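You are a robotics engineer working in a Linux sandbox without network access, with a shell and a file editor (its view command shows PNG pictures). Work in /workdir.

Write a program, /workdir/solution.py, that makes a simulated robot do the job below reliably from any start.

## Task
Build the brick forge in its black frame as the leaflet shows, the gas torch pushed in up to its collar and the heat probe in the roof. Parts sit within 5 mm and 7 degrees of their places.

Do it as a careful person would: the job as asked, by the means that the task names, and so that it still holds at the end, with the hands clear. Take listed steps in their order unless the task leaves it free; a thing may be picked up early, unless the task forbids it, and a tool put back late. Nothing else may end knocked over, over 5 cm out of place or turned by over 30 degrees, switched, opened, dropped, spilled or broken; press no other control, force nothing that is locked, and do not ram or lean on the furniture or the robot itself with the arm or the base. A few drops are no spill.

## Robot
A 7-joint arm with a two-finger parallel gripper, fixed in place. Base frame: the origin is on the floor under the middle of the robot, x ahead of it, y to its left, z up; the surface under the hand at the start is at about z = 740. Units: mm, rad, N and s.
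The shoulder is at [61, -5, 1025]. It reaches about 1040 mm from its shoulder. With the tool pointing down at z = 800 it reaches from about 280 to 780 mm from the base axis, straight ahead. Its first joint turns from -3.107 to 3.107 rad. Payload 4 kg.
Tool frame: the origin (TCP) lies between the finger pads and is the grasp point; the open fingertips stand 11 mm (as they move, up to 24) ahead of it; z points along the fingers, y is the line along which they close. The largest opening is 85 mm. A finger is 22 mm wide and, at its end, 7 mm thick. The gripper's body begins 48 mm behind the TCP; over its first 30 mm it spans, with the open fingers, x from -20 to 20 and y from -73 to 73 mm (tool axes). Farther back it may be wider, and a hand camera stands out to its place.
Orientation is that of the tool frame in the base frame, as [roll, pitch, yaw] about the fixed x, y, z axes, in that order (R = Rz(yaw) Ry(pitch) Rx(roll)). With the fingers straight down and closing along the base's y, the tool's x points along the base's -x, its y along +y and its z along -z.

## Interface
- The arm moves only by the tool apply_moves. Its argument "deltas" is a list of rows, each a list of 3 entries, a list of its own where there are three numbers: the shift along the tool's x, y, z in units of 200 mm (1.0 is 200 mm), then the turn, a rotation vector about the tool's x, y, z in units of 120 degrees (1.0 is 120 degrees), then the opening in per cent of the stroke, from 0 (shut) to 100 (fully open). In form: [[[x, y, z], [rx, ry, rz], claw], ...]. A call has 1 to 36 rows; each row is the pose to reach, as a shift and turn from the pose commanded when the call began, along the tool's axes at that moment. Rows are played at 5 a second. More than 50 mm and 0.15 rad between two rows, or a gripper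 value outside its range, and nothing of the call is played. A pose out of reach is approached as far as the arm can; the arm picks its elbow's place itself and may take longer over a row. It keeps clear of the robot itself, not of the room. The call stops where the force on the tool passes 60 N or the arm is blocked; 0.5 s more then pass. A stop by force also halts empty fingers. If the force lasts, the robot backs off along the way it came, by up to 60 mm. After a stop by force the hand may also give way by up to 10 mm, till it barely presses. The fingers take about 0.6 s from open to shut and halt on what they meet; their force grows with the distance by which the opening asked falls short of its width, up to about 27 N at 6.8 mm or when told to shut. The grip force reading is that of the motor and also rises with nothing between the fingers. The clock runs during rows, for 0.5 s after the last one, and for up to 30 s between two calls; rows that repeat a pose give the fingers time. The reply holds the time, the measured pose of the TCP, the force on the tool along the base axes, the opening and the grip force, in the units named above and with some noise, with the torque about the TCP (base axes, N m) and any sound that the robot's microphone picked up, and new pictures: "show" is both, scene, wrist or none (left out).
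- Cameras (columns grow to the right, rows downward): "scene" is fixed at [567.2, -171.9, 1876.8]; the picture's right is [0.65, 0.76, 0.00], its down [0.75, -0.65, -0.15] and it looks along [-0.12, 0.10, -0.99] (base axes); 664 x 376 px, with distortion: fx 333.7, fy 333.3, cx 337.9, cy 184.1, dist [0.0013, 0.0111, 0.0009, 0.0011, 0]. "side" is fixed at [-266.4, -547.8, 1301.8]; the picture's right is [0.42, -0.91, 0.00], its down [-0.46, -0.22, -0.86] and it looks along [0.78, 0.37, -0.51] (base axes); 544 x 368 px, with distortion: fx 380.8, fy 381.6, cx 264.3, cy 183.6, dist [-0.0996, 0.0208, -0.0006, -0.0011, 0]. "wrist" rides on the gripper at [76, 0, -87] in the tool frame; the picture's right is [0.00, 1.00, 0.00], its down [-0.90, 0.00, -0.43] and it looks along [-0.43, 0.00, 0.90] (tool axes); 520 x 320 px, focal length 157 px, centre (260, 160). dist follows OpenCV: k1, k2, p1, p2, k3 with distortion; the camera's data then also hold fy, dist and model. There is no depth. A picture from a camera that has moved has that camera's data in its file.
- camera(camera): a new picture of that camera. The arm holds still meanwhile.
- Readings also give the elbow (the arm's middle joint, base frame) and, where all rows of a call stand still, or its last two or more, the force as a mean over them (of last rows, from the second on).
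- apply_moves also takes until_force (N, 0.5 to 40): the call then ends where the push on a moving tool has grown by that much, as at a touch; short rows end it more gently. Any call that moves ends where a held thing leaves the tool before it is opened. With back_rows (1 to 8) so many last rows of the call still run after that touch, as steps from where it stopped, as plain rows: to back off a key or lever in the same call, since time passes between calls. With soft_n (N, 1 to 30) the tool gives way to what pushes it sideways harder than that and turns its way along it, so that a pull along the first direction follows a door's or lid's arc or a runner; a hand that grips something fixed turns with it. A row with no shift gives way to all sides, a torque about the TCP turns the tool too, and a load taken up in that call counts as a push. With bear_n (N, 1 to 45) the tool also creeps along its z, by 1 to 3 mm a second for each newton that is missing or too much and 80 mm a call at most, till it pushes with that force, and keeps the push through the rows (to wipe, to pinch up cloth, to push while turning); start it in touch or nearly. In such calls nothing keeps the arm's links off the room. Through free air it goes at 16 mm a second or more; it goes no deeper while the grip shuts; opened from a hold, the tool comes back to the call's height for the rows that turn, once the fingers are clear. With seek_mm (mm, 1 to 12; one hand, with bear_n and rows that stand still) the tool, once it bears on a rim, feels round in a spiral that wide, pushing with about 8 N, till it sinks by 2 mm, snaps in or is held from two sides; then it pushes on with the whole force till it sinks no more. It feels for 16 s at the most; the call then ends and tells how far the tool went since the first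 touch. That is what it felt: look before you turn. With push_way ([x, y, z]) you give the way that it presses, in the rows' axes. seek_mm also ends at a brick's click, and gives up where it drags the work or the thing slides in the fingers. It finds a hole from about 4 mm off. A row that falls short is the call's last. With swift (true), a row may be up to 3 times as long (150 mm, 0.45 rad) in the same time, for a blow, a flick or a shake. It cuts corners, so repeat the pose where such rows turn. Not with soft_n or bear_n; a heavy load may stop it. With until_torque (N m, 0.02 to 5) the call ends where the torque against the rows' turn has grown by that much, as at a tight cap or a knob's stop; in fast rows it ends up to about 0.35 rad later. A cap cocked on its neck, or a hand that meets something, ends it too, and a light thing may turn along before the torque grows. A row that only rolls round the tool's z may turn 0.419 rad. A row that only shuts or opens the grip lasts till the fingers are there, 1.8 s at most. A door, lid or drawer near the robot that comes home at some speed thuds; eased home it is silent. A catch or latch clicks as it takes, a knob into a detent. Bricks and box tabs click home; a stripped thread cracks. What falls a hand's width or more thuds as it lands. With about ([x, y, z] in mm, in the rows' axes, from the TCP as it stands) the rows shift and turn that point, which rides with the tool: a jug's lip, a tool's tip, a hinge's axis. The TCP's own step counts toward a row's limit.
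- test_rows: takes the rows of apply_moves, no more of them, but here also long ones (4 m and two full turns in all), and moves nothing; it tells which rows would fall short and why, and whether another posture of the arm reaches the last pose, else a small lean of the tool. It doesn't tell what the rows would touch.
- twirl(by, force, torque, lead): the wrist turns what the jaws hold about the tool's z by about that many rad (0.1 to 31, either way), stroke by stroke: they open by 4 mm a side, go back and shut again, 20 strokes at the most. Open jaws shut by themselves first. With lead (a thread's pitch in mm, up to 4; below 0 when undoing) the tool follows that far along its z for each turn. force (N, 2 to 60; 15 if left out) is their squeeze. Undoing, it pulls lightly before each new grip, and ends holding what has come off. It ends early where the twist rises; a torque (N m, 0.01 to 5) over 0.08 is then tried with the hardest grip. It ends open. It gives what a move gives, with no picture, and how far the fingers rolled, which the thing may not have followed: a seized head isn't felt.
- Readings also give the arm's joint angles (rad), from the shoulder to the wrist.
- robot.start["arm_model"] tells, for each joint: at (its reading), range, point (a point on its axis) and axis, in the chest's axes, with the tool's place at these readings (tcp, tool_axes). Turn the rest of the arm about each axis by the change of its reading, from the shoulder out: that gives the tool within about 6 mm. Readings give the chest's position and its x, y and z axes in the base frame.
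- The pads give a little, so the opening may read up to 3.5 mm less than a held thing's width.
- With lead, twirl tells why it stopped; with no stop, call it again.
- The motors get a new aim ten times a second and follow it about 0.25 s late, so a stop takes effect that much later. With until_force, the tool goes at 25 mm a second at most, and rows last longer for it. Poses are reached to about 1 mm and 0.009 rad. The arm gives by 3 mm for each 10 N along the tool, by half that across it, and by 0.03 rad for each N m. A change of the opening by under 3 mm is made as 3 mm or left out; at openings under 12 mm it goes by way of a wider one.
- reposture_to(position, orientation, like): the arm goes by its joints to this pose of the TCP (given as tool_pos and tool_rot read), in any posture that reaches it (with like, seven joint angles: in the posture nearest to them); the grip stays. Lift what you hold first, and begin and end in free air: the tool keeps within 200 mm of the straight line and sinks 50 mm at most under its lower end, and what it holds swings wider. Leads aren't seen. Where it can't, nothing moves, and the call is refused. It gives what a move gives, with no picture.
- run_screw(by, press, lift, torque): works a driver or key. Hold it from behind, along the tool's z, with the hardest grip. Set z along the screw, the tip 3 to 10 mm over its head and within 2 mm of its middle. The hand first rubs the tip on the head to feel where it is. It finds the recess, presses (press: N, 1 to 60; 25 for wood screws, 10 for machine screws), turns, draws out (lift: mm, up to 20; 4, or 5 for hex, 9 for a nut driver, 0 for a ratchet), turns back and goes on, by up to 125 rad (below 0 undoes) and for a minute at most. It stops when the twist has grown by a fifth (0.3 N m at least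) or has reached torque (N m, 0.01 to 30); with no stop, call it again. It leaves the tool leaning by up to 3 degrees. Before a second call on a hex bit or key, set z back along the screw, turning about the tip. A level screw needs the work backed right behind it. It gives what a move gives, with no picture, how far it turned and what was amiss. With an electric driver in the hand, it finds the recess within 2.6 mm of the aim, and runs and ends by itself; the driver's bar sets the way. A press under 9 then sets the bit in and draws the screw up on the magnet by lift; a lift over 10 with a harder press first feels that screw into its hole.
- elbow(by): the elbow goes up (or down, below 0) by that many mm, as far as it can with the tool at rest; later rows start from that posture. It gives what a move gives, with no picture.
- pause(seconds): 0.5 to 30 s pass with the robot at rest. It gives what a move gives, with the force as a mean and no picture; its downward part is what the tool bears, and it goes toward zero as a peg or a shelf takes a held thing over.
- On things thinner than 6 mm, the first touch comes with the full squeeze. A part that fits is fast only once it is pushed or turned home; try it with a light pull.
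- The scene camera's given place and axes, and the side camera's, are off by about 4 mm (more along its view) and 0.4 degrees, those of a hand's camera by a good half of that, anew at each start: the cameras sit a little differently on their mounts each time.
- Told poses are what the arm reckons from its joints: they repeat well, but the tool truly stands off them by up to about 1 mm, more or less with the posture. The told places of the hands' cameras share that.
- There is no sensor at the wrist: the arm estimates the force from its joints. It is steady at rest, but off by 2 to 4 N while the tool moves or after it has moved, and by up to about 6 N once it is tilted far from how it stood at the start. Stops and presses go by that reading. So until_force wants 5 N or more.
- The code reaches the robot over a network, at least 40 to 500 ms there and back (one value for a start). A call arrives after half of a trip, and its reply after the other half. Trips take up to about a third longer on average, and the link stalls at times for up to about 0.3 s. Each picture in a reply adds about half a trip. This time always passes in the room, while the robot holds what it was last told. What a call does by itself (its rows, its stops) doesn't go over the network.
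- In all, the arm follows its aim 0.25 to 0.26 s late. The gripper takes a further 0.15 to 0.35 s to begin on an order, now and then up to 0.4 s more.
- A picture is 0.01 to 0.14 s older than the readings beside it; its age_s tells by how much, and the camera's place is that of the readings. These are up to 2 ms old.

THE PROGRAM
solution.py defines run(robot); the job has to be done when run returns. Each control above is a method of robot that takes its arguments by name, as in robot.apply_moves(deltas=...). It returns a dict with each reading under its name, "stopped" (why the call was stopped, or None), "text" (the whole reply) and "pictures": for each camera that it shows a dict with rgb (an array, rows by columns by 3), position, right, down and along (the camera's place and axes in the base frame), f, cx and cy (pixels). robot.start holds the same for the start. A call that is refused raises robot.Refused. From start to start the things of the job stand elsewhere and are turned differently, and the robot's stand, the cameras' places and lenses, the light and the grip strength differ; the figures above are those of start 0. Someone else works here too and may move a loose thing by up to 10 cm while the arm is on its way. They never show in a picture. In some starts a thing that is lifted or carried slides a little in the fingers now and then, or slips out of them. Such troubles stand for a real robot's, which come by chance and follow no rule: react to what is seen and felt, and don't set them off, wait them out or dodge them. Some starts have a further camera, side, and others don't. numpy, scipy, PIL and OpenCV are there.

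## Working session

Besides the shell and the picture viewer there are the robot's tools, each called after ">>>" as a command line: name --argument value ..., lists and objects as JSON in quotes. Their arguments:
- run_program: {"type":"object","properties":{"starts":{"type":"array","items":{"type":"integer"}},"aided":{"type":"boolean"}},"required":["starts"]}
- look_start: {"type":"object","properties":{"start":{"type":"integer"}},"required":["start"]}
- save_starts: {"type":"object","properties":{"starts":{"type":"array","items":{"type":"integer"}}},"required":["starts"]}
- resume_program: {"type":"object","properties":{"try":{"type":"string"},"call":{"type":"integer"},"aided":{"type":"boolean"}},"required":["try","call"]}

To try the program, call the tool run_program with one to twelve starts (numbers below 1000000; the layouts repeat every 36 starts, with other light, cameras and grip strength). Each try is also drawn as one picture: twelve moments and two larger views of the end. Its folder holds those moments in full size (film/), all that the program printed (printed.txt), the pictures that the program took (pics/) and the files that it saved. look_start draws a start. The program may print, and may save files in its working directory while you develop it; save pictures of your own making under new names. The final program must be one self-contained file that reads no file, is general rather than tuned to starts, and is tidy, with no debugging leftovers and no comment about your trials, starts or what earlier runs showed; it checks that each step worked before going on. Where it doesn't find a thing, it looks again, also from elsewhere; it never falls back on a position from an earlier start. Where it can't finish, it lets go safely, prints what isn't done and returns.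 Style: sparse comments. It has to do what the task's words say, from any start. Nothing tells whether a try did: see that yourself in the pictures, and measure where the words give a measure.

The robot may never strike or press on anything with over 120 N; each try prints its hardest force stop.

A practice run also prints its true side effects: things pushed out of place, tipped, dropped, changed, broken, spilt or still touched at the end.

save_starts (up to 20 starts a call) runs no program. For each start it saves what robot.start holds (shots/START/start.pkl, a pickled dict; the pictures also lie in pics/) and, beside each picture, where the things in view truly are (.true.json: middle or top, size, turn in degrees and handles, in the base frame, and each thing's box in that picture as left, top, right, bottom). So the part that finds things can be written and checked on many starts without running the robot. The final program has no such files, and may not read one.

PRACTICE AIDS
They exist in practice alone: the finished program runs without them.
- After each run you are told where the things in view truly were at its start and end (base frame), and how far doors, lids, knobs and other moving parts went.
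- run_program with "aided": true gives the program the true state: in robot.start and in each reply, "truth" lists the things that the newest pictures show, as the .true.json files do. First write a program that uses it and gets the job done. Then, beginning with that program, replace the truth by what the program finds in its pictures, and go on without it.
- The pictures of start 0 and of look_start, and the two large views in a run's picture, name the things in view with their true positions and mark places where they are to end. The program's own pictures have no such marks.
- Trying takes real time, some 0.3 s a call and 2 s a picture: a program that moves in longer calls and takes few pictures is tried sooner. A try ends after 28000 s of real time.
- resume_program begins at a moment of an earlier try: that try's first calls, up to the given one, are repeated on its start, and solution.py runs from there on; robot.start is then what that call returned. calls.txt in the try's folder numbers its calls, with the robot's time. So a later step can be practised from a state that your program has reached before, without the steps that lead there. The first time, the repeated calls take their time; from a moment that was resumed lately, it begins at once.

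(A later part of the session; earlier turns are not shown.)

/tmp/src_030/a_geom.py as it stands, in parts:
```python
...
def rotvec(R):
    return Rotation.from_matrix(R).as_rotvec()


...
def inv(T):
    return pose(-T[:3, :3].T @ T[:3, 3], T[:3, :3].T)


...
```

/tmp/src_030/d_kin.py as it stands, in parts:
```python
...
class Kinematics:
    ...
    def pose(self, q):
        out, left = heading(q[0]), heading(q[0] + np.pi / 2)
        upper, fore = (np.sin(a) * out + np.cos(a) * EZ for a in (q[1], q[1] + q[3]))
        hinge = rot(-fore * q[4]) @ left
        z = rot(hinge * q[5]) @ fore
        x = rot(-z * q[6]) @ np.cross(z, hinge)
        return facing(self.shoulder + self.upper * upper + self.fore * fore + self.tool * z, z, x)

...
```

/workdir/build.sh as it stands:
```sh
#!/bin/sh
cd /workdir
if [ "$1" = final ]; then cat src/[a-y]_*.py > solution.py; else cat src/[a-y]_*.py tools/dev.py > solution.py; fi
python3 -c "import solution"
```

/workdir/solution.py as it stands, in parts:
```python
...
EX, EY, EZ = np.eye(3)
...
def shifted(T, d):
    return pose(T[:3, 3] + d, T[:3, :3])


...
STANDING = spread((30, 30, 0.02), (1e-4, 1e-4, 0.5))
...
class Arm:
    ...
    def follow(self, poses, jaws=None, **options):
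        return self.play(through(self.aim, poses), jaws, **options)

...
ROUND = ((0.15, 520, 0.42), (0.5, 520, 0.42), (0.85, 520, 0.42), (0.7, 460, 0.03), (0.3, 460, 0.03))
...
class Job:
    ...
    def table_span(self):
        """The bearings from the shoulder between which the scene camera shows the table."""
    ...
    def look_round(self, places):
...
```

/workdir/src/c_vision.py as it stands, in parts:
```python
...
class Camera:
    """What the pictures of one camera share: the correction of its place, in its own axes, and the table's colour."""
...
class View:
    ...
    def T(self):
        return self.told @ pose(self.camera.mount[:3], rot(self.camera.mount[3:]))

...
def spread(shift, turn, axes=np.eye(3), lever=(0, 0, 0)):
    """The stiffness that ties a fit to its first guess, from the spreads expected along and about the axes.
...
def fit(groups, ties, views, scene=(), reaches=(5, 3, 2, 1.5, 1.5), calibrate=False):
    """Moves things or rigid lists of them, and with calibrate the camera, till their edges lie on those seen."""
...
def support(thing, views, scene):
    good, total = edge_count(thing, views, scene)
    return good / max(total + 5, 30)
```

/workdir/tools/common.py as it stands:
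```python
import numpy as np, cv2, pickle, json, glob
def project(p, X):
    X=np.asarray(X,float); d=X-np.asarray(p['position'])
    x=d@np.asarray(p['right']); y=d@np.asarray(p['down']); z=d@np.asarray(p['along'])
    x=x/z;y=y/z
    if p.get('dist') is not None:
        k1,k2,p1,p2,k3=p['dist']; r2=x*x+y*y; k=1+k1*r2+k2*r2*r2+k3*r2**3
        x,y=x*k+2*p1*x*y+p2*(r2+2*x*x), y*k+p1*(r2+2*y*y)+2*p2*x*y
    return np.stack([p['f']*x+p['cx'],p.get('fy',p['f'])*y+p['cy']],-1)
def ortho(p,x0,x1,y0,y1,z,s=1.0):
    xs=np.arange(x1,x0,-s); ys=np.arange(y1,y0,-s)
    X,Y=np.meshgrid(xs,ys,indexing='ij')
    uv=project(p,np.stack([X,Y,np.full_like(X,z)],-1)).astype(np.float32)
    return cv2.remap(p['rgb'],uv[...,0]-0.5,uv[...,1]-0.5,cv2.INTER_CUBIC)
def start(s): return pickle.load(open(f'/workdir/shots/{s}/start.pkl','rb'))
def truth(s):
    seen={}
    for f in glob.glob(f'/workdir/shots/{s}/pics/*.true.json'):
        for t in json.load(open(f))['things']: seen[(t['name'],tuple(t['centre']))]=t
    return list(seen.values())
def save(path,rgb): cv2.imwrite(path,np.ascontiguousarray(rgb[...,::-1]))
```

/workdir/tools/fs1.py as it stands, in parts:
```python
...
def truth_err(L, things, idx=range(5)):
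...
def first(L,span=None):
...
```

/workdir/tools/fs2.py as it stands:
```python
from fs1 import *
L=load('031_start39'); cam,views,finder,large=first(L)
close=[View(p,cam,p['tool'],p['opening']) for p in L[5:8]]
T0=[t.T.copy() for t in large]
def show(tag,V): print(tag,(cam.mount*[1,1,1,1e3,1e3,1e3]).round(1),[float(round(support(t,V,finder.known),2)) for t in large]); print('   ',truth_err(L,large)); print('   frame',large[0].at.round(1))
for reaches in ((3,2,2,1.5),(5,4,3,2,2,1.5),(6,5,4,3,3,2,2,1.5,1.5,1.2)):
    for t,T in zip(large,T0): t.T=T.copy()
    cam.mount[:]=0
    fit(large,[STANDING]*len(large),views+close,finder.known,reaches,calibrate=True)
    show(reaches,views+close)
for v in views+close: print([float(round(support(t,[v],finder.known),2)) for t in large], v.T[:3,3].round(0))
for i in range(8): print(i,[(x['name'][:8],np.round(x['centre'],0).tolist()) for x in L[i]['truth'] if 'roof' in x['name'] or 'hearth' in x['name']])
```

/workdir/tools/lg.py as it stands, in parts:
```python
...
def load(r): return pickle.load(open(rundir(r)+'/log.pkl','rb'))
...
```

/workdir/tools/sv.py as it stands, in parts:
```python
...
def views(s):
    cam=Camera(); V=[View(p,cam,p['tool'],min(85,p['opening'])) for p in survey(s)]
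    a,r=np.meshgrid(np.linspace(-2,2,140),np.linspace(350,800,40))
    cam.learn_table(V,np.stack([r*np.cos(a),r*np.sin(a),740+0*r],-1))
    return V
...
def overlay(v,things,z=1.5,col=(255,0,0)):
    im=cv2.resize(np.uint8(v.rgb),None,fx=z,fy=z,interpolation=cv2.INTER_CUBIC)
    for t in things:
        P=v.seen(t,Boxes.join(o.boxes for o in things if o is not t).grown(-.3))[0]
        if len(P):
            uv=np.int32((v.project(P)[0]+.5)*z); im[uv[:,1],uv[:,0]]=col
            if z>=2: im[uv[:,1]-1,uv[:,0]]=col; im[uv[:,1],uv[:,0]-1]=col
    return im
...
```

```bash
cd /workdir/tools; cat >> fs2.py <<'EOF'
ims=[np.uint8(255*(overlay(v,large,1.6)/255)**0.8) for v in views[1:5]]
save('/tmp/s.png',np.vstack([np.hstack(ims[:2]),np.hstack(ims[2:])]))
for i in range(8): print(i,{k:v for k,v in L[i].items() if k in ('age_s','f','cx','cy')}, (inv(L[i]['tool'])@View(L[i],cam).told)[:3,3].round(2))
for v in views+close:
    c=Camera(); c.table=cam.table; c.mount[:]=cam.mount; v.camera=c
    fit(large,[spread(0.001,1e-6)]*len(large),[v],finder.known,(6,4,3,2,2,1.5),calibrate=True)
    print((c.mount*[1,1,1,1e3,1e3,1e3]).round(1),[float(round(support(t,[v],finder.known),2)) for t in large])
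EOF
python3 - < fs2.py | tail -16; head -12 /workdir/runs/031_start39/offs.txt; head -22 /workdir/runs/031_start39/calls.txt | cut -c1-200
```

```text
0 {'f': 157.1, 'cx': 260.0, 'cy': 160.0, 'age_s': 0.101} [ 75.67  -0.15 -87.2 ]
1 {'f': 157.1, 'cx': 260.0, 'cy': 160.0, 'age_s': 0.129} [ 75.52  -0.17 -87.48]
2 {'f': 157.1, 'cx': 260.0, 'cy': 160.0, 'age_s': 0.101} [ 75.95  -0.56 -87.43]
3 {'f': 157.1, 'cx': 260.0, 'cy': 160.0, 'age_s': 0.115} [ 75.68  -0.09 -86.72]
4 {'f': 157.1, 'cx': 260.0, 'cy': 160.0, 'age_s': 0.12} [ 75.91  -1.   -87.15]
5 {'f': 157.1, 'cx': 260.0, 'cy': 160.0, 'age_s': 0.128} [ 75.28   0.24 -87.15]
6 {'f': 157.1, 'cx': 260.0, 'cy': 160.0, 'age_s': 0.117} [ 75.62  -0.68 -87.2 ]
7 {'f': 157.1, 'cx': 260.0, 'cy': 160.0, 'age_s': 0.104} [ 7.628e+01 -8.000e-02 -8.720e+01]
[ 1.5 -1.8 -0.5  2.2 -0.4 -3.1] [0.82, 0.63, 0.38, 0.97, 0.87, 0.7, 0.93]
[-0.8 -1.9 -1.   0.8  4.9 -2.2] [0.85, 0.88, 0.94, 0.9, 0.96, 0.93, 0.92]
[-1.5 -1.1 -0.3  2.   5.8 -3.8] [0.88, 0.95, 0.96, 0.94, 0.81, 0.0, 0.9]
[-0.5 -2.2 -2.4  6.   3.9 -8.6] [0.79, 0.0, 0.0, 0.95, 0.8, 0.89, 0.61]
[ 0.6 -0.3 -1.1  2.  -6.  -5.3] [0.89, 0.78, 0.0, 0.86, 0.93, 0.85, 0.95]
[-0.8 -1.6 -0.4  2.1  3.6 -3.8] [0.82, 0.89, 0.84, 0.0, 0.96, 0.0, 0.95]
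[ 0.2 -2.2 -0.7 -1.5  0.1 -5. ] [0.83, 0.0, 0.0, 0.94, 0.84, 0.93, 0.88]
[-0.7 -1.5 -0.6  3.4  2.7 -4.4] [0.76, 0.0, 0.84, 0.94, 0.0, 0.57, 0.84]
t9 play 1   off [0.0,0.2,0.0] [-2.0,-8.0,-3.0] at [524.0,-146.0,1030.0] q6 0.75 
t11 play 7   off [0.4,0.6,0.1] [-9.0,-5.0,2.0] at [529.0,131.0,1030.0] q6 0.74 
t13 play 7   off [0.3,0.6,0.4] [1.0,-3.0,0.0] at [382.0,365.0,1030.0] q6 0.75 
t14 play 4   off [0.5,0.1,0.8] [4.0,2.0,2.0] at [379.0,219.0,1052.0] q6 1.29 
t16 play 6   off [0.1,-1.6,0.9] [5.0,-4.0,6.0] at [446.0,-24.0,1052.0] q6 1.29 
t32 play 7   off [0.9,0.4,-0.3] [-7.0,-4.0,4.0] at [534.0,137.0,976.0] q6 1.21 
t33 play 6   off [-0.6,-0.1,1.0] [5.0,-2.0,-3.0] at [542.0,267.0,909.0] q6 1.13 
t36 play 9   off [0.4,-0.1,0.2] [1.0,0.0,-3.0] at [531.0,242.0,908.0] q6 1.09 
t38 play 8   off [-0.3,-0.3,-0.2] [-2.0,0.0,-3.0] at [520.0,223.0,908.0] q6 1.07 
t41 play 9   off [-0.1,-0.5,0.1] [-6.0,1.0,0.0] at [548.0,217.0,908.0] q6 1.16 
t42 ELBOW 35 off [-0.3,-0.1,0.7]
t45 play 8   off [0.2,0.0,-0.2] [-4.0,-0.0,3.0] at [568.0,212.0,908.0] q6 1.14 
1 7.8 s reposture_to
2 8.6 s apply_moves
3 8.7 s camera
4 10.7 s apply_moves
5 10.7 s camera
6 12.8 s apply_moves
7 12.8 s camera
8 14.3 s apply_moves
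9 14.3 s camera
10 16.2 s apply_moves
11 16.2 s camera
12 31.6 s apply_moves
13 33.4 s apply_moves
14 33.5 s camera
15 36.0 s apply_moves
16 38.1 s apply_moves
17 38.2 s camera
18 40.6 s apply_moves
19 42.5 s elbow
20 44.7 s apply_moves
21 44.8 s camera
22 55.9 s apply_moves
```

View /tmp/s.png

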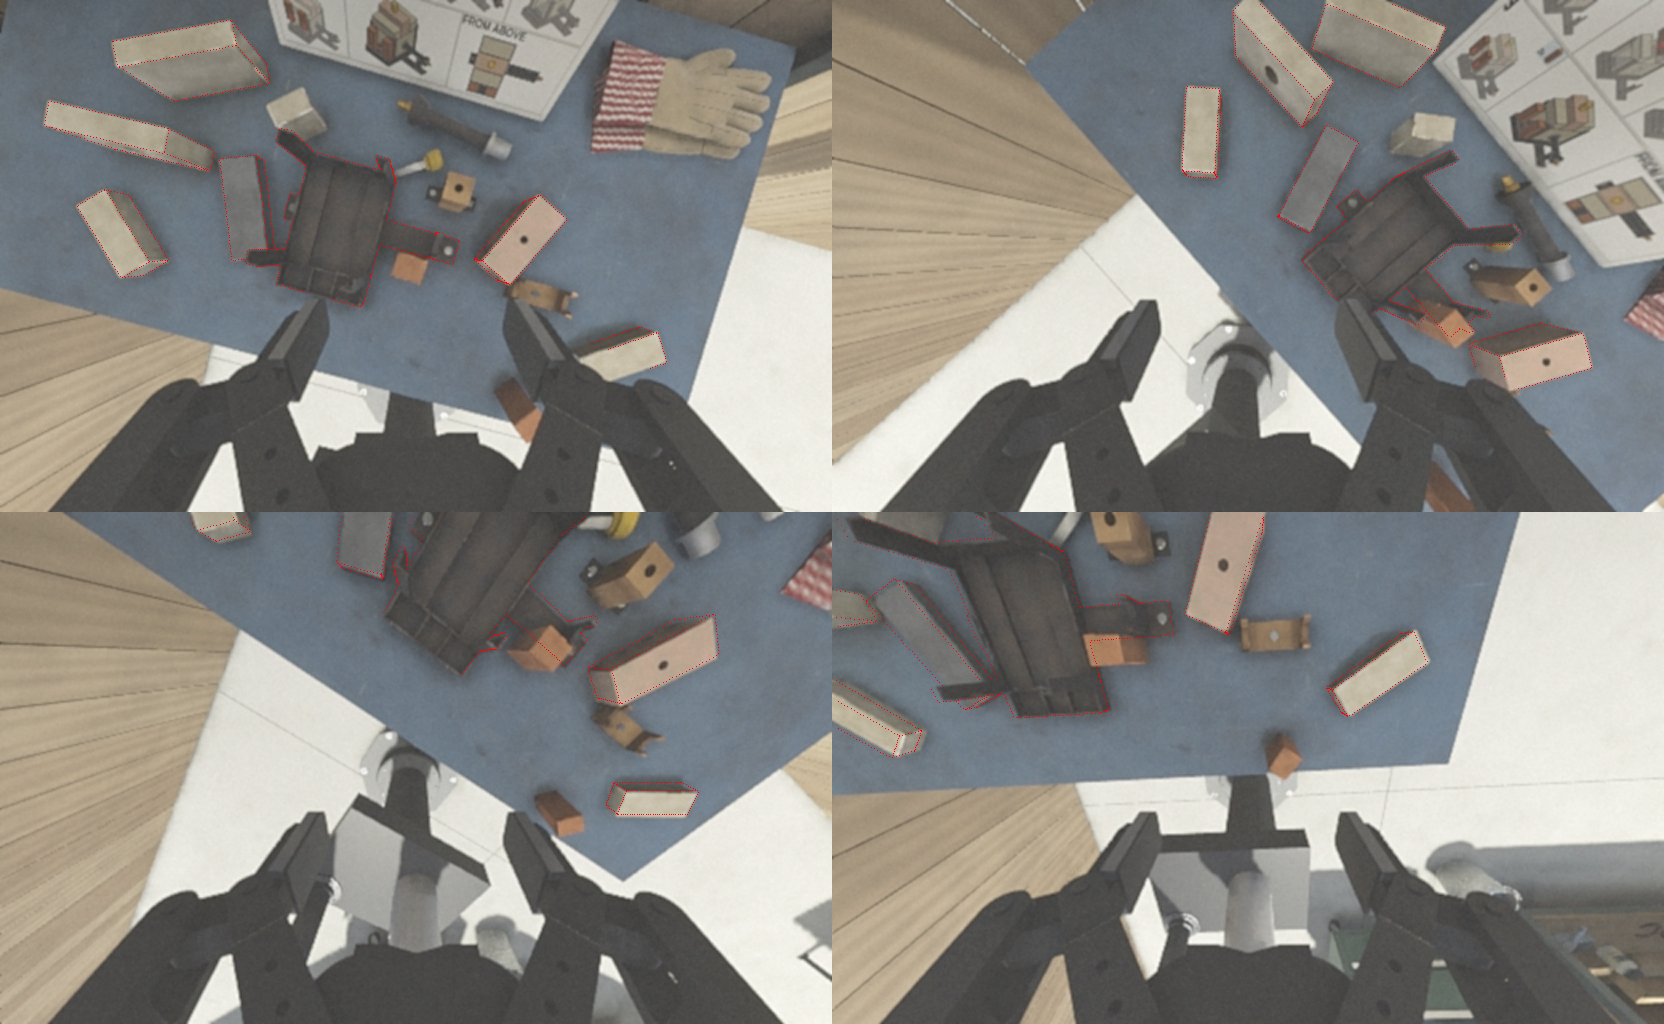

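```bash
cd /workdir/tools; python3 - <<'EOF'
from lg import *
import re
for d in sorted(glob.glob('/workdir/runs/03[01]_*')):
    L=load(d); cam=Camera()
    M=[inv(p['tool'])@pose(p['position'],np.column_stack([p[k] for k in ('right','down','along')])) for p in L]
    m=np.median([x[:3,3] for x in M],0); R=Rotation.from_matrix([x[:3,:3] for x in M]).mean().as_matrix()
    e=np.array([np.linalg.norm(x[:3,3]-m) for x in M]); a=np.array([np.linalg.norm(rotvec(R.T@x[:3,:3])) for x in M])*1e3
    c=[l.split() for l in open(d+'/calls.txt')]
    dt=[float(b[1])-float(a_[1]) for a_,b in zip(c,c[1:]) if b[3]=='camera' and a_[3]=='apply_moves']
    print(d[-11:],len(L),'age',round(np.mean([p['age_s'] for p in L]),2),'cam dt',round(np.median(dt),2),'mm',np.percentile(e,[50,90,100]).round(2),'mrad',np.percentile(a,[50,90,100]).round(1))
EOF
cat /workdir/src/d_kin.py | sed -n 1,64p
```

```text
/030_start0 81 age 0.03 cam dt 0.2 mm [0.64 0.93 1.26] mrad [1.9 2.8 4.9]
/030_start1 93 age 0.03 cam dt 0.1 mm [0.47 0.74 1.11] mrad [1.7 2.4 2.9]
030_start18 80 age 0.04 cam dt 0.2 mm [0.47 0.73 1.38] mrad [1.7 2.6 3.9]
030_start19 80 age 0.03 cam dt 0.2 mm [0.52 0.89 2.37] mrad [1.3 1.9 4.9]
/030_start3 84 age 0.08 cam dt 0.2 mm [0.52 0.91 4.35] mrad [ 1.2  1.9 10.1]
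030_start31 92 age 0.09 cam dt 0.0 mm [0.41 0.67 1.02] mrad [1.1 1.7 5. ]
030_start34 112 age 0.03 cam dt 0.3 mm [0.48 0.81 1.33] mrad [1.3 2.  3.3]
/030_start4 97 age 0.03 cam dt 0.1 mm [0.41 0.64 1.78] mrad [1.8 2.7 4.1]
030_start42 85 age 0.04 cam dt 0.3 mm [0.54 0.99 3.  ] mrad [1.6 2.4 7.5]
/030_start5 115 age 0.04 cam dt 0.4 mm [0.55 0.85 2.11] mrad [1.5 2.6 8.8]
031_start38 146 age 0.03 cam dt 0.1 mm [0.54 0.79 1.27] mrad [1.5 2.2 3.4]
031_start39 83 age 0.12 cam dt 0.1 mm [0.37 0.65 0.9 ] mrad [1.2 1.8 5.1]
031_start41 111 age 0.03 cam dt 0.2 mm [0.58 0.89 1.94] mrad [1.3 2.1 3.3]
031_start43 107 age 0.03 cam dt 0.3 mm [0.49 0.77 1.18] mrad [1.8 2.7 7.6]
031_start44 77 age 0.03 cam dt 0.4 mm [0.5  0.77 1.48] mrad [1.2 1.9 5.3]
031_start45 93 age 0.04 cam dt 0.1 mm [0.56 0.87 1.08] mrad [1.7 2.3 3.9]
031_start47 91 age 0.04 cam dt 0.4 mm [0.47 0.82 1.44] mrad [1.6 2.6 3.3]
031_start49 87 age 0.03 cam dt 0.2 mm [0.55 0.85 1.11] mrad [2.9 4.1 4.8]
031_start53 85 age 0.04 cam dt 0.1 mm [0.52 0.78 1.04] mrad [1.2 1.9 3.7]
031_start56 94 age 0.1 cam dt 0.3 mm [0.52 0.94 2.78] mrad [1.3 2.1 4.4]
031_start59 204 age 0.03 cam dt 0.1 mm [0.57 0.91 1.17] mrad [1.5 2.2 3.8]
031_start61 105 age 0.03 cam dt 0.1 mm [0.52 0.74 1.14] mrad [1.2 1.9 4.6]


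# ---------------------------------------------------------------- the arm's reach

class Kinematics:
    """The arm with its elbow up, in the upright plane through shoulder and wrist."""

    def __init__(self, start):
        model = start["arm_model"]
        points = np.array(model["point"]) + start["chest position"]
        self.shoulder = np.r_[points[0, :2], points[1, 2]]
        self.upper = np.linalg.norm(points[3] - points[1])
        self.fore = np.linalg.norm(points[5] - points[3])
        self.tool = np.linalg.norm(np.array(model["tcp"]) - model["point"][5])
        self.limits = np.array(model["range"])

    def joints(self, T):
        z = T[:3, 2]
        w = T[:3, 3] - self.tool * z - self.shoulder
        far = np.linalg.norm(w)
        c = (far ** 2 - self.upper ** 2 - self.fore ** 2) / (2 * self.upper * self.fore)
        if abs(c) > 1 or np.hypot(w[0], w[1]) < 150:
            return None
        q1, q4 = azimuth(w), np.arccos(c)
        q2 = np.arccos(w[2] / far) - np.arctan2(self.fore * np.sin(q4), self.upper + self.fore * c)
        left, fore = heading(q1 + np.pi / 2), np.sin(q2 + q4) * heading(q1) + np.cos(q2 + q4) * EZ
        hinge = unit(np.cross(fore, z))
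        q5 = np.arctan2(-np.dot(np.cross(left, hinge), fore), np.dot(left, hinge))
        x = np.cross(z, hinge)
        q7 = np.arctan2(-np.dot(np.cross(x, T[:3, 0]), z), np.dot(x, T[:3, 0]))
        return np.array([q1, q2, 0, q4, q5, np.arccos(np.clip(np.dot(fore, z), -1, 1)), q7])

    def pose(self, q):
        out, left = heading(q[0]), heading(q[0] + np.pi / 2)
        upper, fore = (np.sin(a) * out + np.cos(a) * EZ for a in (q[1], q[1] + q[3]))
        hinge = rot(-fore * q[4]) @ left
        z = rot(hinge * q[5]) @ fore
        x = rot(-z * q[6]) @ np.cross(z, hinge)
        return facing(self.shoulder + self.upper * upper + self.fore * fore + self.tool * z, z, x)

    def ease(self, T):
        """How far, in rad, the pose keeps from joint limits and from stretched postures; below 0 it is out of reach."""
        q = self.joints(T)
        if q is None:
            return -1.0
        return min((q - self.limits[:, 0]).min() - 0.1, (self.limits[:, 1] - q).min() - 0.1,
                   q[3] - 0.25, q[5] - 0.2, 2.2 - abs(q[4]))

    def within(self, T):
        """The pose, drawn toward the shoulder as far as the arm's length demands."""
        w = T[:3, 3] - self.tool * T[:3, 2] - self.shoulder
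        allowed = np.sqrt(max(((self.upper + self.fore) * 0.989) ** 2 - w[2] ** 2, 0))
        return shifted(T, -heading(azimuth(w)) * max(0, np.hypot(w[0], w[1]) - allowed))

    def sweep(self, A, B):
        """Rows from A to B along which the joints turn evenly."""
        qa, qb = self.joints(A), self.joints(B)
        if qa is None or qb is None or (apart(A, B)[0] < 90 and apart(A, B)[1] < 0.4):
            return between(A, B)
        shares = np.linspace(0, 1, 41)
        fine = [self.pose(qa + (qb - qa) * f) for f in shares]
        s = np.cumsum([0] + [max(np.divide(apart(a, b), (44, 0.13))) for a, b in zip(fine, fine[1:])])
        n = int(np.ceil(s[-1]))
        return [self.pose(qa + (qb - qa) * f) for f in np.interp(np.arange(1, n + 1) / n * s[-1], s, shares)]
```

```bash
cd /workdir; cp solution.py /tmp/solution_dev.py; ./build.sh final; cat >> solution.py <<'EOF'


def run(robot):
    job = Job(robot); arm = job.arm
    job.span = job.table_span()
    def T_of(s): return pose(s["tool_pos"], Rotation.from_euler("xyz", s["tool_rot"]).as_matrix())
    def told(p): return pose(p["position"], np.column_stack([p[k] for k in ("right", "down", "along")]))
    def show(tag, s):
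        D = T_of(s); out = f"{tag} t{s['time_s']:.2f} {(D[:3,3]-arm.aim[:3,3]).round(2)} {(1e3*rotvec(D[:3,:3]@arm.aim[:3,:3].T)).round(1)}"
        if s.get("pictures"):
            C = told(s["pictures"]["wrist"]) @ inv(arm.lens)
            out += f" cam {(C[:3,3]-arm.aim[:3,3]).round(2)} {(1e3*rotvec(C[:3,:3]@arm.aim[:3,:3].T)).round(1)}"
        print(out)
    def look():
        show("play", arm.state)
        show("cam ", robot.camera(camera="wrist"))
        show("paus", robot.pause(seconds=0.5))
        show("cam ", robot.camera(camera="wrist"))
        show("paus", robot.pause(seconds=0.5))
        show("cam ", robot.camera(camera="wrist"))
        print()
    arm.look = look
    job.look_round(ROUND)
    arm.follow([shifted(arm.aim, -60 * EZ)]); look()
    arm.follow([shifted(arm.aim, 10 * EZ)]); look()
    print(robot.pause(seconds=0.5)["text"])
EOF
```

```text
(no output)
```

>>> run_program --starts '[39]' --aided true

```text
start 39: the program crashed; ended at 9 s after 3 calls; force stops 0; side effects: none; picture: runs/032_start39/film.png
truly, at the start (base frame, mm): hearth slab middle [554.0, 402.0, 751.0], turned -69.0 degrees; plain wall brick middle [731.0, 499.0, 778.0], turned 26.0 degrees; drilled wall brick middle [608.0, 556.0, 778.0], turned 2.0 degrees; back brick middle [701.0, 350.0, 770.0], turned 132.0 degrees; roof brick middle [468.0, 568.0, 756.0], turned -135.0 degrees; door brick middle [382.0, -68.0, 781.0], turned 143.0 degrees; roof brick middle [486.0, -205.0, 756.0], turned 124.0 degrees; door brick middle [538.0, 140.0, 781.0], turned -92.0 degrees; drilled roof brick middle [616.0, -3.0, 766.0], turned -25.0 degrees; gas torch middle [753.0, 130.0, 759.0], turned 82.0 degrees; heat probe middle [682.0, 175.0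, 750.0], turned 31.0 degrees
truly, at the end (base frame, mm): hearth slab middle [554.0, 402.0, 751.0], turned -69.0 degrees; plain wall brick middle [731.0, 499.0, 778.0], turned 26.0 degrees; drilled wall brick middle [608.0, 556.0, 778.0], turned 2.0 degrees; back brick middle [701.0, 350.0, 770.0], turned 132.0 degrees; roof brick middle [468.0, 568.0, 756.0], turned -135.0 degrees; door brick middle [382.0, -68.0, 781.0], turned 143.0 degrees; roof brick middle [486.0, -205.0, 756.0], turned 124.0 degrees; door brick middle [538.0, 140.0, 781.0], turned -92.0 degrees; drilled roof brick middle [616.0, -3.0, 766.0], turned -25.0 degrees; gas torch middle [753.0, 130.0, 759.0], turned 82.0 degrees; heat probe middle [682.0, 175.0, 750.0], turned 31.0 degrees
play t8.60 [0.01 0.16 0.02] [-0.7  8.6  2.2]
Traceback (most recent call last):
  File "solution.py", line 2001, in run
    job.look_round(ROUND)
    ~~~~~~~~~~~~~~^^^^^^^
  File "solution.py", line 1586, in look_round
    views.append(self.arm.look())
                 ~~~~~~~~~~~~~^^
  File "solution.py", line 1994, in look
    show("cam ", robot.camera(camera="wrist"))
    ~~~~^^^^^^^^^^^^^^^^^^^^^^^^^^^^^^^^^^^^^^
  File "solution.py", line 1987, in show
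    D = T_of(s); out = f"{tag} t{s['time_s']:.2f} {(D[:3,3]-arm.aim[:3,3]).round(2)} {(1e3*rotvec(D[:3,:3]@arm.aim[:3,:3].T)).round(1)}"
  File "solution.py", line 1984, in T_of
    def T_of(s): return pose(s["tool_pos"], Rotation.from_euler("xyz", s["tool_rot"]).as_matrix())
                             ~^^^^^^^^^^^^
KeyError: 'tool_pos'
```

```bash
cd /workdir; python3 - <<'EOF'
s=open('solution.py').read()
s=s.replace('''        D = T_of(s); out = f"{tag} t{s['time_s']:.2f} {(D[:3,3]-arm.aim[:3,3]).round(2)} {(1e3*rotvec(D[:3,:3]@arm.aim[:3,:3].T)).round(1)}"
''','''        out = tag
        if "tool_pos" in s:
            D = T_of(s); out = f"{tag} t{s['time_s']:.2f} {(D[:3,3]-arm.aim[:3,3]).round(2)} {(1e3*rotvec(D[:3,:3]@arm.aim[:3,:3].T)).round(1)}"
''')
open('solution.py','w').write(s)
EOF
```

```text
(no output)
```

>>> run_program --starts '[39]' --aided true

```text
start 39: the program ran to its end; ended at 39 s after 44 calls; force stops 0; side effects: none; picture: runs/033_start39/film.png
truly, at the start (base frame, mm): hearth slab middle [554.0, 402.0, 751.0], turned -69.0 degrees; plain wall brick middle [731.0, 499.0, 778.0], turned 26.0 degrees; drilled wall brick middle [608.0, 556.0, 778.0], turned 2.0 degrees; back brick middle [701.0, 350.0, 770.0], turned 132.0 degrees; roof brick middle [468.0, 568.0, 756.0], turned -135.0 degrees; door brick middle [382.0, -68.0, 781.0], turned 143.0 degrees; roof brick middle [486.0, -205.0, 756.0], turned 124.0 degrees; door brick middle [538.0, 140.0, 781.0], turned -92.0 degrees; drilled roof brick middle [616.0, -3.0, 766.0], turned -25.0 degrees; gas torch middle [753.0, 130.0, 759.0], turned 82.0 degrees; heat probe middle [682.0, 175.0, 750.0], turned 31.0 degrees
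truly, at the end (base frame, mm): hearth slab middle [554.0, 402.0, 751.0], turned -69.0 degrees; plain wall brick middle [731.0, 499.0, 778.0], turned 26.0 degrees; drilled wall brick middle [608.0, 556.0, 778.0], turned 2.0 degrees; back brick middle [701.0, 350.0, 770.0], turned 132.0 degrees; roof brick middle [468.0, 568.0, 756.0], turned -135.0 degrees; door brick middle [382.0, -68.0, 781.0], turned 143.0 degrees; roof brick middle [486.0, -205.0, 756.0], turned 124.0 degrees; door brick middle [538.0, 140.0, 781.0], turned -92.0 degrees; drilled roof brick middle [616.0, -3.0, 766.0], turned -25.0 degrees; gas torch middle [753.0, 130.0, 759.0], turned 82.0 degrees; heat probe middle [682.0, 175.0, 750.0], turned 31.0 degrees
play t8.60 [-0.89 -0.24  0.32] [ 1.9 -4.8 -3.9]
cam  cam [-0.92  0.34  0.37] [ 1.  -4.8 -5.6]
paus t9.70 [-0.79 -0.14  0.32] [ 1.9 -4.8 -3.9]
cam  cam [-0.96  0.5   0.37] [ 0.7 -4.5 -5.1]
paus t10.90 [-0.79 -0.14  0.32] [ 1.9 -4.8 -3.9]
cam  cam [-0.95  0.5   0.37] [ 0.8 -4.5 -5.1]

play t13.80 [ 1.16 -0.64  2.62] [ 4.2 -3.  -8. ]
cam  cam [ 0.86 -0.06  2.43] [ 4.  -4.4 -9.7]
paus t14.90 [ 1.16 -0.64  2.42] [ 4.2 -3.  -8. ]
cam  cam [0.81 0.04 2.24] [ 3.9 -4.1 -9.7]
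paus t16.10 [ 1.16 -0.74  2.42] [ 4.2 -3.  -8. ]
cam  cam [0.82 0.04 2.24] [ 3.9 -4.1 -9.7]

play t18.20 [2.35 0.27 2.92] [ 2.6 -3.1 -5.7]
cam  cam [1.69 0.46 2.58] [ 3.2 -2.  -6.1]
paus t19.30 [2.45 0.17 2.92] [ 5.2 -0.2 -5. ]
cam  cam [1.65 0.5  2.87] [ 5.2 -0.2 -7.3]
paus t20.50 [2.45 0.17 2.92] [ 5.2 -0.2 -5. ]
cam  cam [1.65 0.51 2.87] [ 5.2 -0.2 -7.4]

play t22.80 [1.12 0.05 1.84] [ 7.5 -4.6  1. ]
cam  cam [0.72 0.26 1.75] [ 5.5 -5.5 -0.7]
paus t24.00 [1.02 0.05 1.84] [ 7.5 -4.6  1. ]
cam  cam [0.63 0.27 1.83] [ 5.7 -5.6 -0.7]
paus t25.20 [1.02 0.05 1.84] [ 7.5 -4.6  1. ]
cam  cam [0.62 0.27 1.83] [ 5.7 -5.5 -0.8]

play t27.80 [0.59 1.51 0.94] [ 3.3 -5.2 -4.6]
cam  cam [0.3  2.26 0.72] [ 1.2 -5.4 -4.8]
paus t29.00 [0.69 1.41 0.64] [ 3.3 -5.2 -4.6]
cam  cam [0.27 2.12 0.64] [ 1.5 -5.1 -5.3]
paus t30.20 [0.69 1.41 0.64] [ 3.3 -5.2 -4.6]
cam  cam [0.28 2.12 0.64] [ 1.5 -5.1 -5.3]

play t32.00 [0.39 0.61 0.84] [ 3.3 -5.2 -4.6]
cam  cam [0.07 1.33 1.04] [ 1.2 -5.  -5.8]
paus t33.20 [0.49 0.81 0.84] [ 3.3 -5.2 -4.6]
cam  cam [0.15 1.39 1.05] [ 1.  -4.9 -5.4]
paus t34.30 [0.49 0.81 0.84] [ 3.3 -5.2 -4.6]
cam  cam [0.16 1.39 1.05] [ 1.  -4.9 -5.5]

play t35.20 [0.39 0.81 1.24] [ 3.3 -5.2 -4.6]
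cam  cam [0.08 1.22 1.45] [ 1.5 -6.3 -5.3]
paus t36.40 [0.29 0.91 1.04] [ 3.3 -5.2 -4.6]
cam  cam [-0.13  1.22  1.05] [ 1.5 -5.  -5.2]
paus t37.50 [0.29 0.91 1.14] [ 3.3 -5.2 -4.6]
cam  cam [-0.12  1.21  1.13] [ 1.4 -5.3 -5.2]

time_s: 38.7
tool_pos: [446.6, -21.4, 1001.8]
tool_rot: [-3.138, -0.035, -0.063]
ft_force: [-0.4, -1.8, -2.0]
mean force: [-0.36, -1.76, -2.03]
wrist_torque: [0.32, -0.02, -0.11]
opening: 85.0
finger_force: 0.1
joint angles: [-0.124, 0.213, -0.075, 1.768, 0.014, 1.127, -0.019]
elbow: [147.1, -16.0, 1436.2]
chest position: [0.2, -0.1, 1024.9]
chest axes: [[1.0, 0.0, 0.0], [0.0, 1.0, 0.0], [0.0, 0.0, 1.0]]
```

```bash
cd /workdir; cp /tmp/solution_dev.py solution.py; cd tools; cat lib.py | head -30; cat > fs3.py <<'EOF'
from fs1 import *
import lib
G_=fit.__globals__
def err(L,large):
    e=[np.hypot(*d[:2]) for _,d in truth_err(L,large[1:])]; e=[x for x in e if x<25]
    return round(float(np.mean(e)),1)
def m(cam): return str((cam.mount*[1,1,1,1e3,1e3,1e3]).round(1).tolist()).replace(' ','')
for d in sorted(glob.glob('/workdir/runs/03[01]_*'))[int(sys.argv[1])::2]:
    L=load(d); cam,views,finder,large=first(L); T0=[t.T.copy() for t in large]
    close=[View(p,cam,p['tool'],p['opening']) for p in L[5:8] if any(n['tag']=='frame' for n in p['notes'])]
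    s=f'{d[-8:]} raw {err(L,large)}'
    for k,r2 in ((1,(3,2,1.5,1.5,1.2)),(30,(5,4,3,2,1.5,1.2))):
        for t,T in zip(large,T0): t.T=T.copy()
        cam.mount[:]=0
        G_['MOUNT']=spread(2.5,0.005)*k
        fit(large,[STANDING]*len(large),views,finder.known,(3,2,2,1.5),calibrate=True)
        s+=f' | k{k} {err(L,large)} {m(cam)}'
        G_['MOUNT']=spread(2.5,0.005)
        fit(large,[STANDING]*len(large),views+close,finder.known,r2,calibrate=True)
        s+=f' -> {err(L,large)} {m(cam)}'
    print(s,flush=True)
EOF
(python3 - 0 < fs3.py > /tmp/a0.txt &  python3 - 1 < fs3.py > /tmp/a1.txt; wait); cat /tmp/a0.txt /tmp/a1.txt
```

```text
import sys,glob; sys.path.insert(0,'/workdir/tools')
from common import *
for _f in sorted(glob.glob('/workdir/src/[a-y]_*.py')): exec(compile(open(_f).read(),_f,'exec'))
0_start0 raw 2.5 | k1 1.4 [-2.4,-1.7,0.6,0.6,-2.8,-0.0] -> 0.7 [-2.0,-1.2,1.1,0.8,-3.1,0.9] | k30 0.8 [-1.7,-1.2,0.8,1.1,-3.0,1.1] -> 0.7 [-2.0,-1.2,1.1,0.8,-3.1,1.0]
_start18 raw 1.9 | k1 1.5 [-2.3,0.1,4.6,3.5,-2.7,1.4] -> 0.7 [-2.1,0.2,4.8,2.8,-2.5,2.1] | k30 2.0 [-2.1,-0.7,3.8,2.7,-2.3,1.5] -> 0.8 [-2.1,0.2,4.8,2.8,-2.4,2.2]
0_start3 raw 1.7 | k1 0.5 [-1.6,-1.6,1.3,-1.1,2.2,-2.1] -> 1.2 [-1.4,-0.9,1.7,-0.7,2.6,-1.0] | k30 1.2 [-0.7,-1.1,1.3,0.0,1.7,-0.9] -> 1.2 [-1.4,-0.9,1.7,-0.7,2.6,-0.9]
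_start34 raw 3.3 | k1 0.6 [0.2,0.1,-1.0,1.0,4.8,2.7] -> 0.7 [0.1,0.2,-1.0,1.0,5.1,2.7] | k30 0.8 [0.2,0.0,-0.7,0.7,4.3,2.0] -> 0.7 [0.1,0.2,-1.0,1.0,5.1,2.7]
_start42 raw 0.9 | k1 1.0 [-1.3,1.7,-0.2,3.4,2.5,-1.0] -> 1.4 [-0.8,1.7,-0.4,3.7,2.5,-0.1] | k30 1.2 [-0.7,1.1,-0.3,2.2,2.1,-0.5] -> 1.4 [-0.8,1.7,-0.4,3.8,2.4,-0.1]
_start38 raw 3.6 | k1 0.7 [0.1,-2.0,-3.1,-0.4,3.5,5.1] -> 0.7 [-0.7,-2.1,-3.3,0.1,4.4,4.6] | k30 1.4 [-0.0,-0.8,-2.1,0.5,2.8,3.7] -> 0.8 [-0.8,-2.0,-3.4,0.3,4.5,4.6]
_start41 raw 2.2 | k1 0.7 [-0.7,1.2,4.3,0.9,2.6,1.6] -> 0.6 [0.1,1.7,4.4,1.7,2.3,3.0] | k30 1.3 [-0.8,0.3,3.4,0.6,2.6,1.0] -> 0.6 [0.2,1.7,4.3,1.8,2.3,3.0]
_start44 raw 2.5 | k1 1.3 [1.8,-1.7,5.7,2.9,-0.4,-4.8] -> 0.5 [1.3,-1.1,6.6,3.2,0.1,-5.6] | k30 1.7 [0.9,-1.8,4.0,2.2,2.1,-3.4] -> 0.6 [1.3,-1.0,6.6,3.3,0.1,-5.6]
_start47 raw 4.2 | k1 1.5 [-0.7,1.5,2.9,-1.5,-5.7,-0.1] -> 1.1 [-0.9,0.7,2.5,-2.3,-5.6,-0.2] | k30 1.6 [-1.0,0.6,2.0,-1.4,-4.8,0.2] -> 1.1 [-1.0,0.7,2.5,-2.1,-5.6,-0.1]
_start53 raw 2.5 | k1 0.5 [0.2,-0.2,1.3,-0.6,-4.6,-1.1] -> 0.7 [0.6,0.2,1.5,0.4,-5.0,-0.6] | k30 0.6 [-0.0,-0.2,1.1,-0.4,-4.1,-0.9] -> 0.7 [0.6,0.2,1.4,0.5,-5.0,-0.6]
_start59 raw 5.0 | k1 3.6 [-3.0,-2.9,-6.1,1.9,-3.6,-1.3] -> 2.8 [-1.9,-3.1,-6.0,1.7,-4.3,0.1] | k30 2.2 [-1.8,-1.4,-4.6,2.2,-4.0,0.6] -> 0.6 [0.5,-1.6,-5.2,2.1,-5.0,4.5]
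0_start1 raw 1.0 | k1 1.6 [-0.1,0.0,-1.0,-3.3,2.9,-0.6] -> 1.1 [0.2,-0.6,-1.3,-3.6,2.8,-0.2] | k30 1.6 [0.1,0.4,-0.9,-2.4,2.7,-0.5] -> 1.0 [0.2,-0.6,-1.3,-3.6,2.8,-0.2]
_start19 raw 1.4 | k1 0.6 [0.8,-0.0,1.9,-1.4,-1.6,3.0] -> 1.3 [0.3,0.4,2.5,-1.8,-1.5,2.0] | k30 0.5 [0.3,-0.2,1.6,-1.2,-1.3,2.2] -> 1.3 [0.2,0.4,2.5,-1.9,-1.5,2.0]
_start31 raw 2.4 | k1 1.8 [-1.1,-1.8,-2.1,0.6,4.6,-2.3] -> 0.6 [0.6,-0.4,-1.1,2.0,3.3,-0.0] | k30 0.9 [-0.1,-0.9,-1.4,1.1,3.8,-0.9] -> 0.5 [0.8,-0.4,-1.0,1.9,3.2,0.1]
0_start4 raw 1.4 | k1 1.2 [-0.4,0.4,1.0,1.8,-0.9,2.0] -> 0.6 [0.2,0.6,1.0,1.5,-1.0,3.0] | k30 1.4 [-0.5,0.1,0.8,1.4,-0.8,1.7] -> 0.6 [0.2,0.6,1.0,1.5,-0.9,3.0]
0_start5 raw 1.7 | k1 0.9 [-0.3,-0.1,0.6,0.3,3.3,0.4] -> 0.7 [0.1,0.2,0.5,1.1,3.4,1.1] | k30 1.0 [0.0,-0.2,0.6,0.4,2.7,0.4] -> 0.7 [0.1,0.3,0.4,1.3,3.4,1.1]
_start39 raw 2.8 | k1 10.2 [-7.5,-0.1,0.6,-0.5,2.7,-17.7] -> 10.4 [-7.7,-0.3,0.6,-0.6,2.5,-18.0] | k30 4.0 [-1.7,0.7,0.3,1.1,2.3,-6.1] -> 1.8 [-0.6,-1.4,-0.8,1.9,2.6,-4.4]
_start43 raw 2.0 | k1 1.0 [1.8,0.9,0.6,-0.8,-0.7,-4.0] -> 0.9 [1.8,0.9,0.5,-0.5,-0.9,-4.4] | k30 1.1 [1.5,0.7,0.4,-0.9,-0.4,-3.8] -> 0.9 [1.8,0.9,0.5,-0.5,-0.9,-4.4]
_start45 raw 5.3 | k1 1.1 [-0.4,-4.3,-3.5,1.2,-0.4,-4.0] -> 0.3 [0.5,-3.9,-3.2,1.0,-0.7,-2.9] | k30 1.1 [0.5,-2.4,-2.1,2.4,-0.8,-1.8] -> 0.3 [0.5,-3.9,-3.2,1.1,-0.8,-2.9]
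_start49 raw 2.8 | k1 1.6 [-2.1,1.5,-2.2,1.6,0.1,1.5] -> 1.3 [-2.7,1.7,-2.5,2.4,0.3,0.7] | k30 1.8 [-1.5,1.1,-1.9,0.3,-0.4,2.0] -> 1.3 [-2.7,1.7,-2.5,2.6,0.3,0.7]
_start56 raw 3.5 | k1 0.7 [1.6,1.5,0.9,1.2,1.8,-1.6] -> 1.0 [1.2,1.6,1.0,0.9,2.0,-2.2] | k30 1.2 [1.1,0.8,0.6,0.4,2.1,-2.1] -> 1.0 [1.2,1.6,1.0,0.9,2.0,-2.2]
_start61 raw 2.8 | k1 2.4 [0.9,-2.6,2.1,2.9,5.5,-2.7] -> 1.3 [-0.3,-1.7,2.9,3.8,6.6,-4.0] | k30 2.2 [1.1,-2.1,2.1,3.1,5.3,-2.1] -> 1.1 [-0.4,-1.6,3.1,3.8,6.3,-4.3]
```

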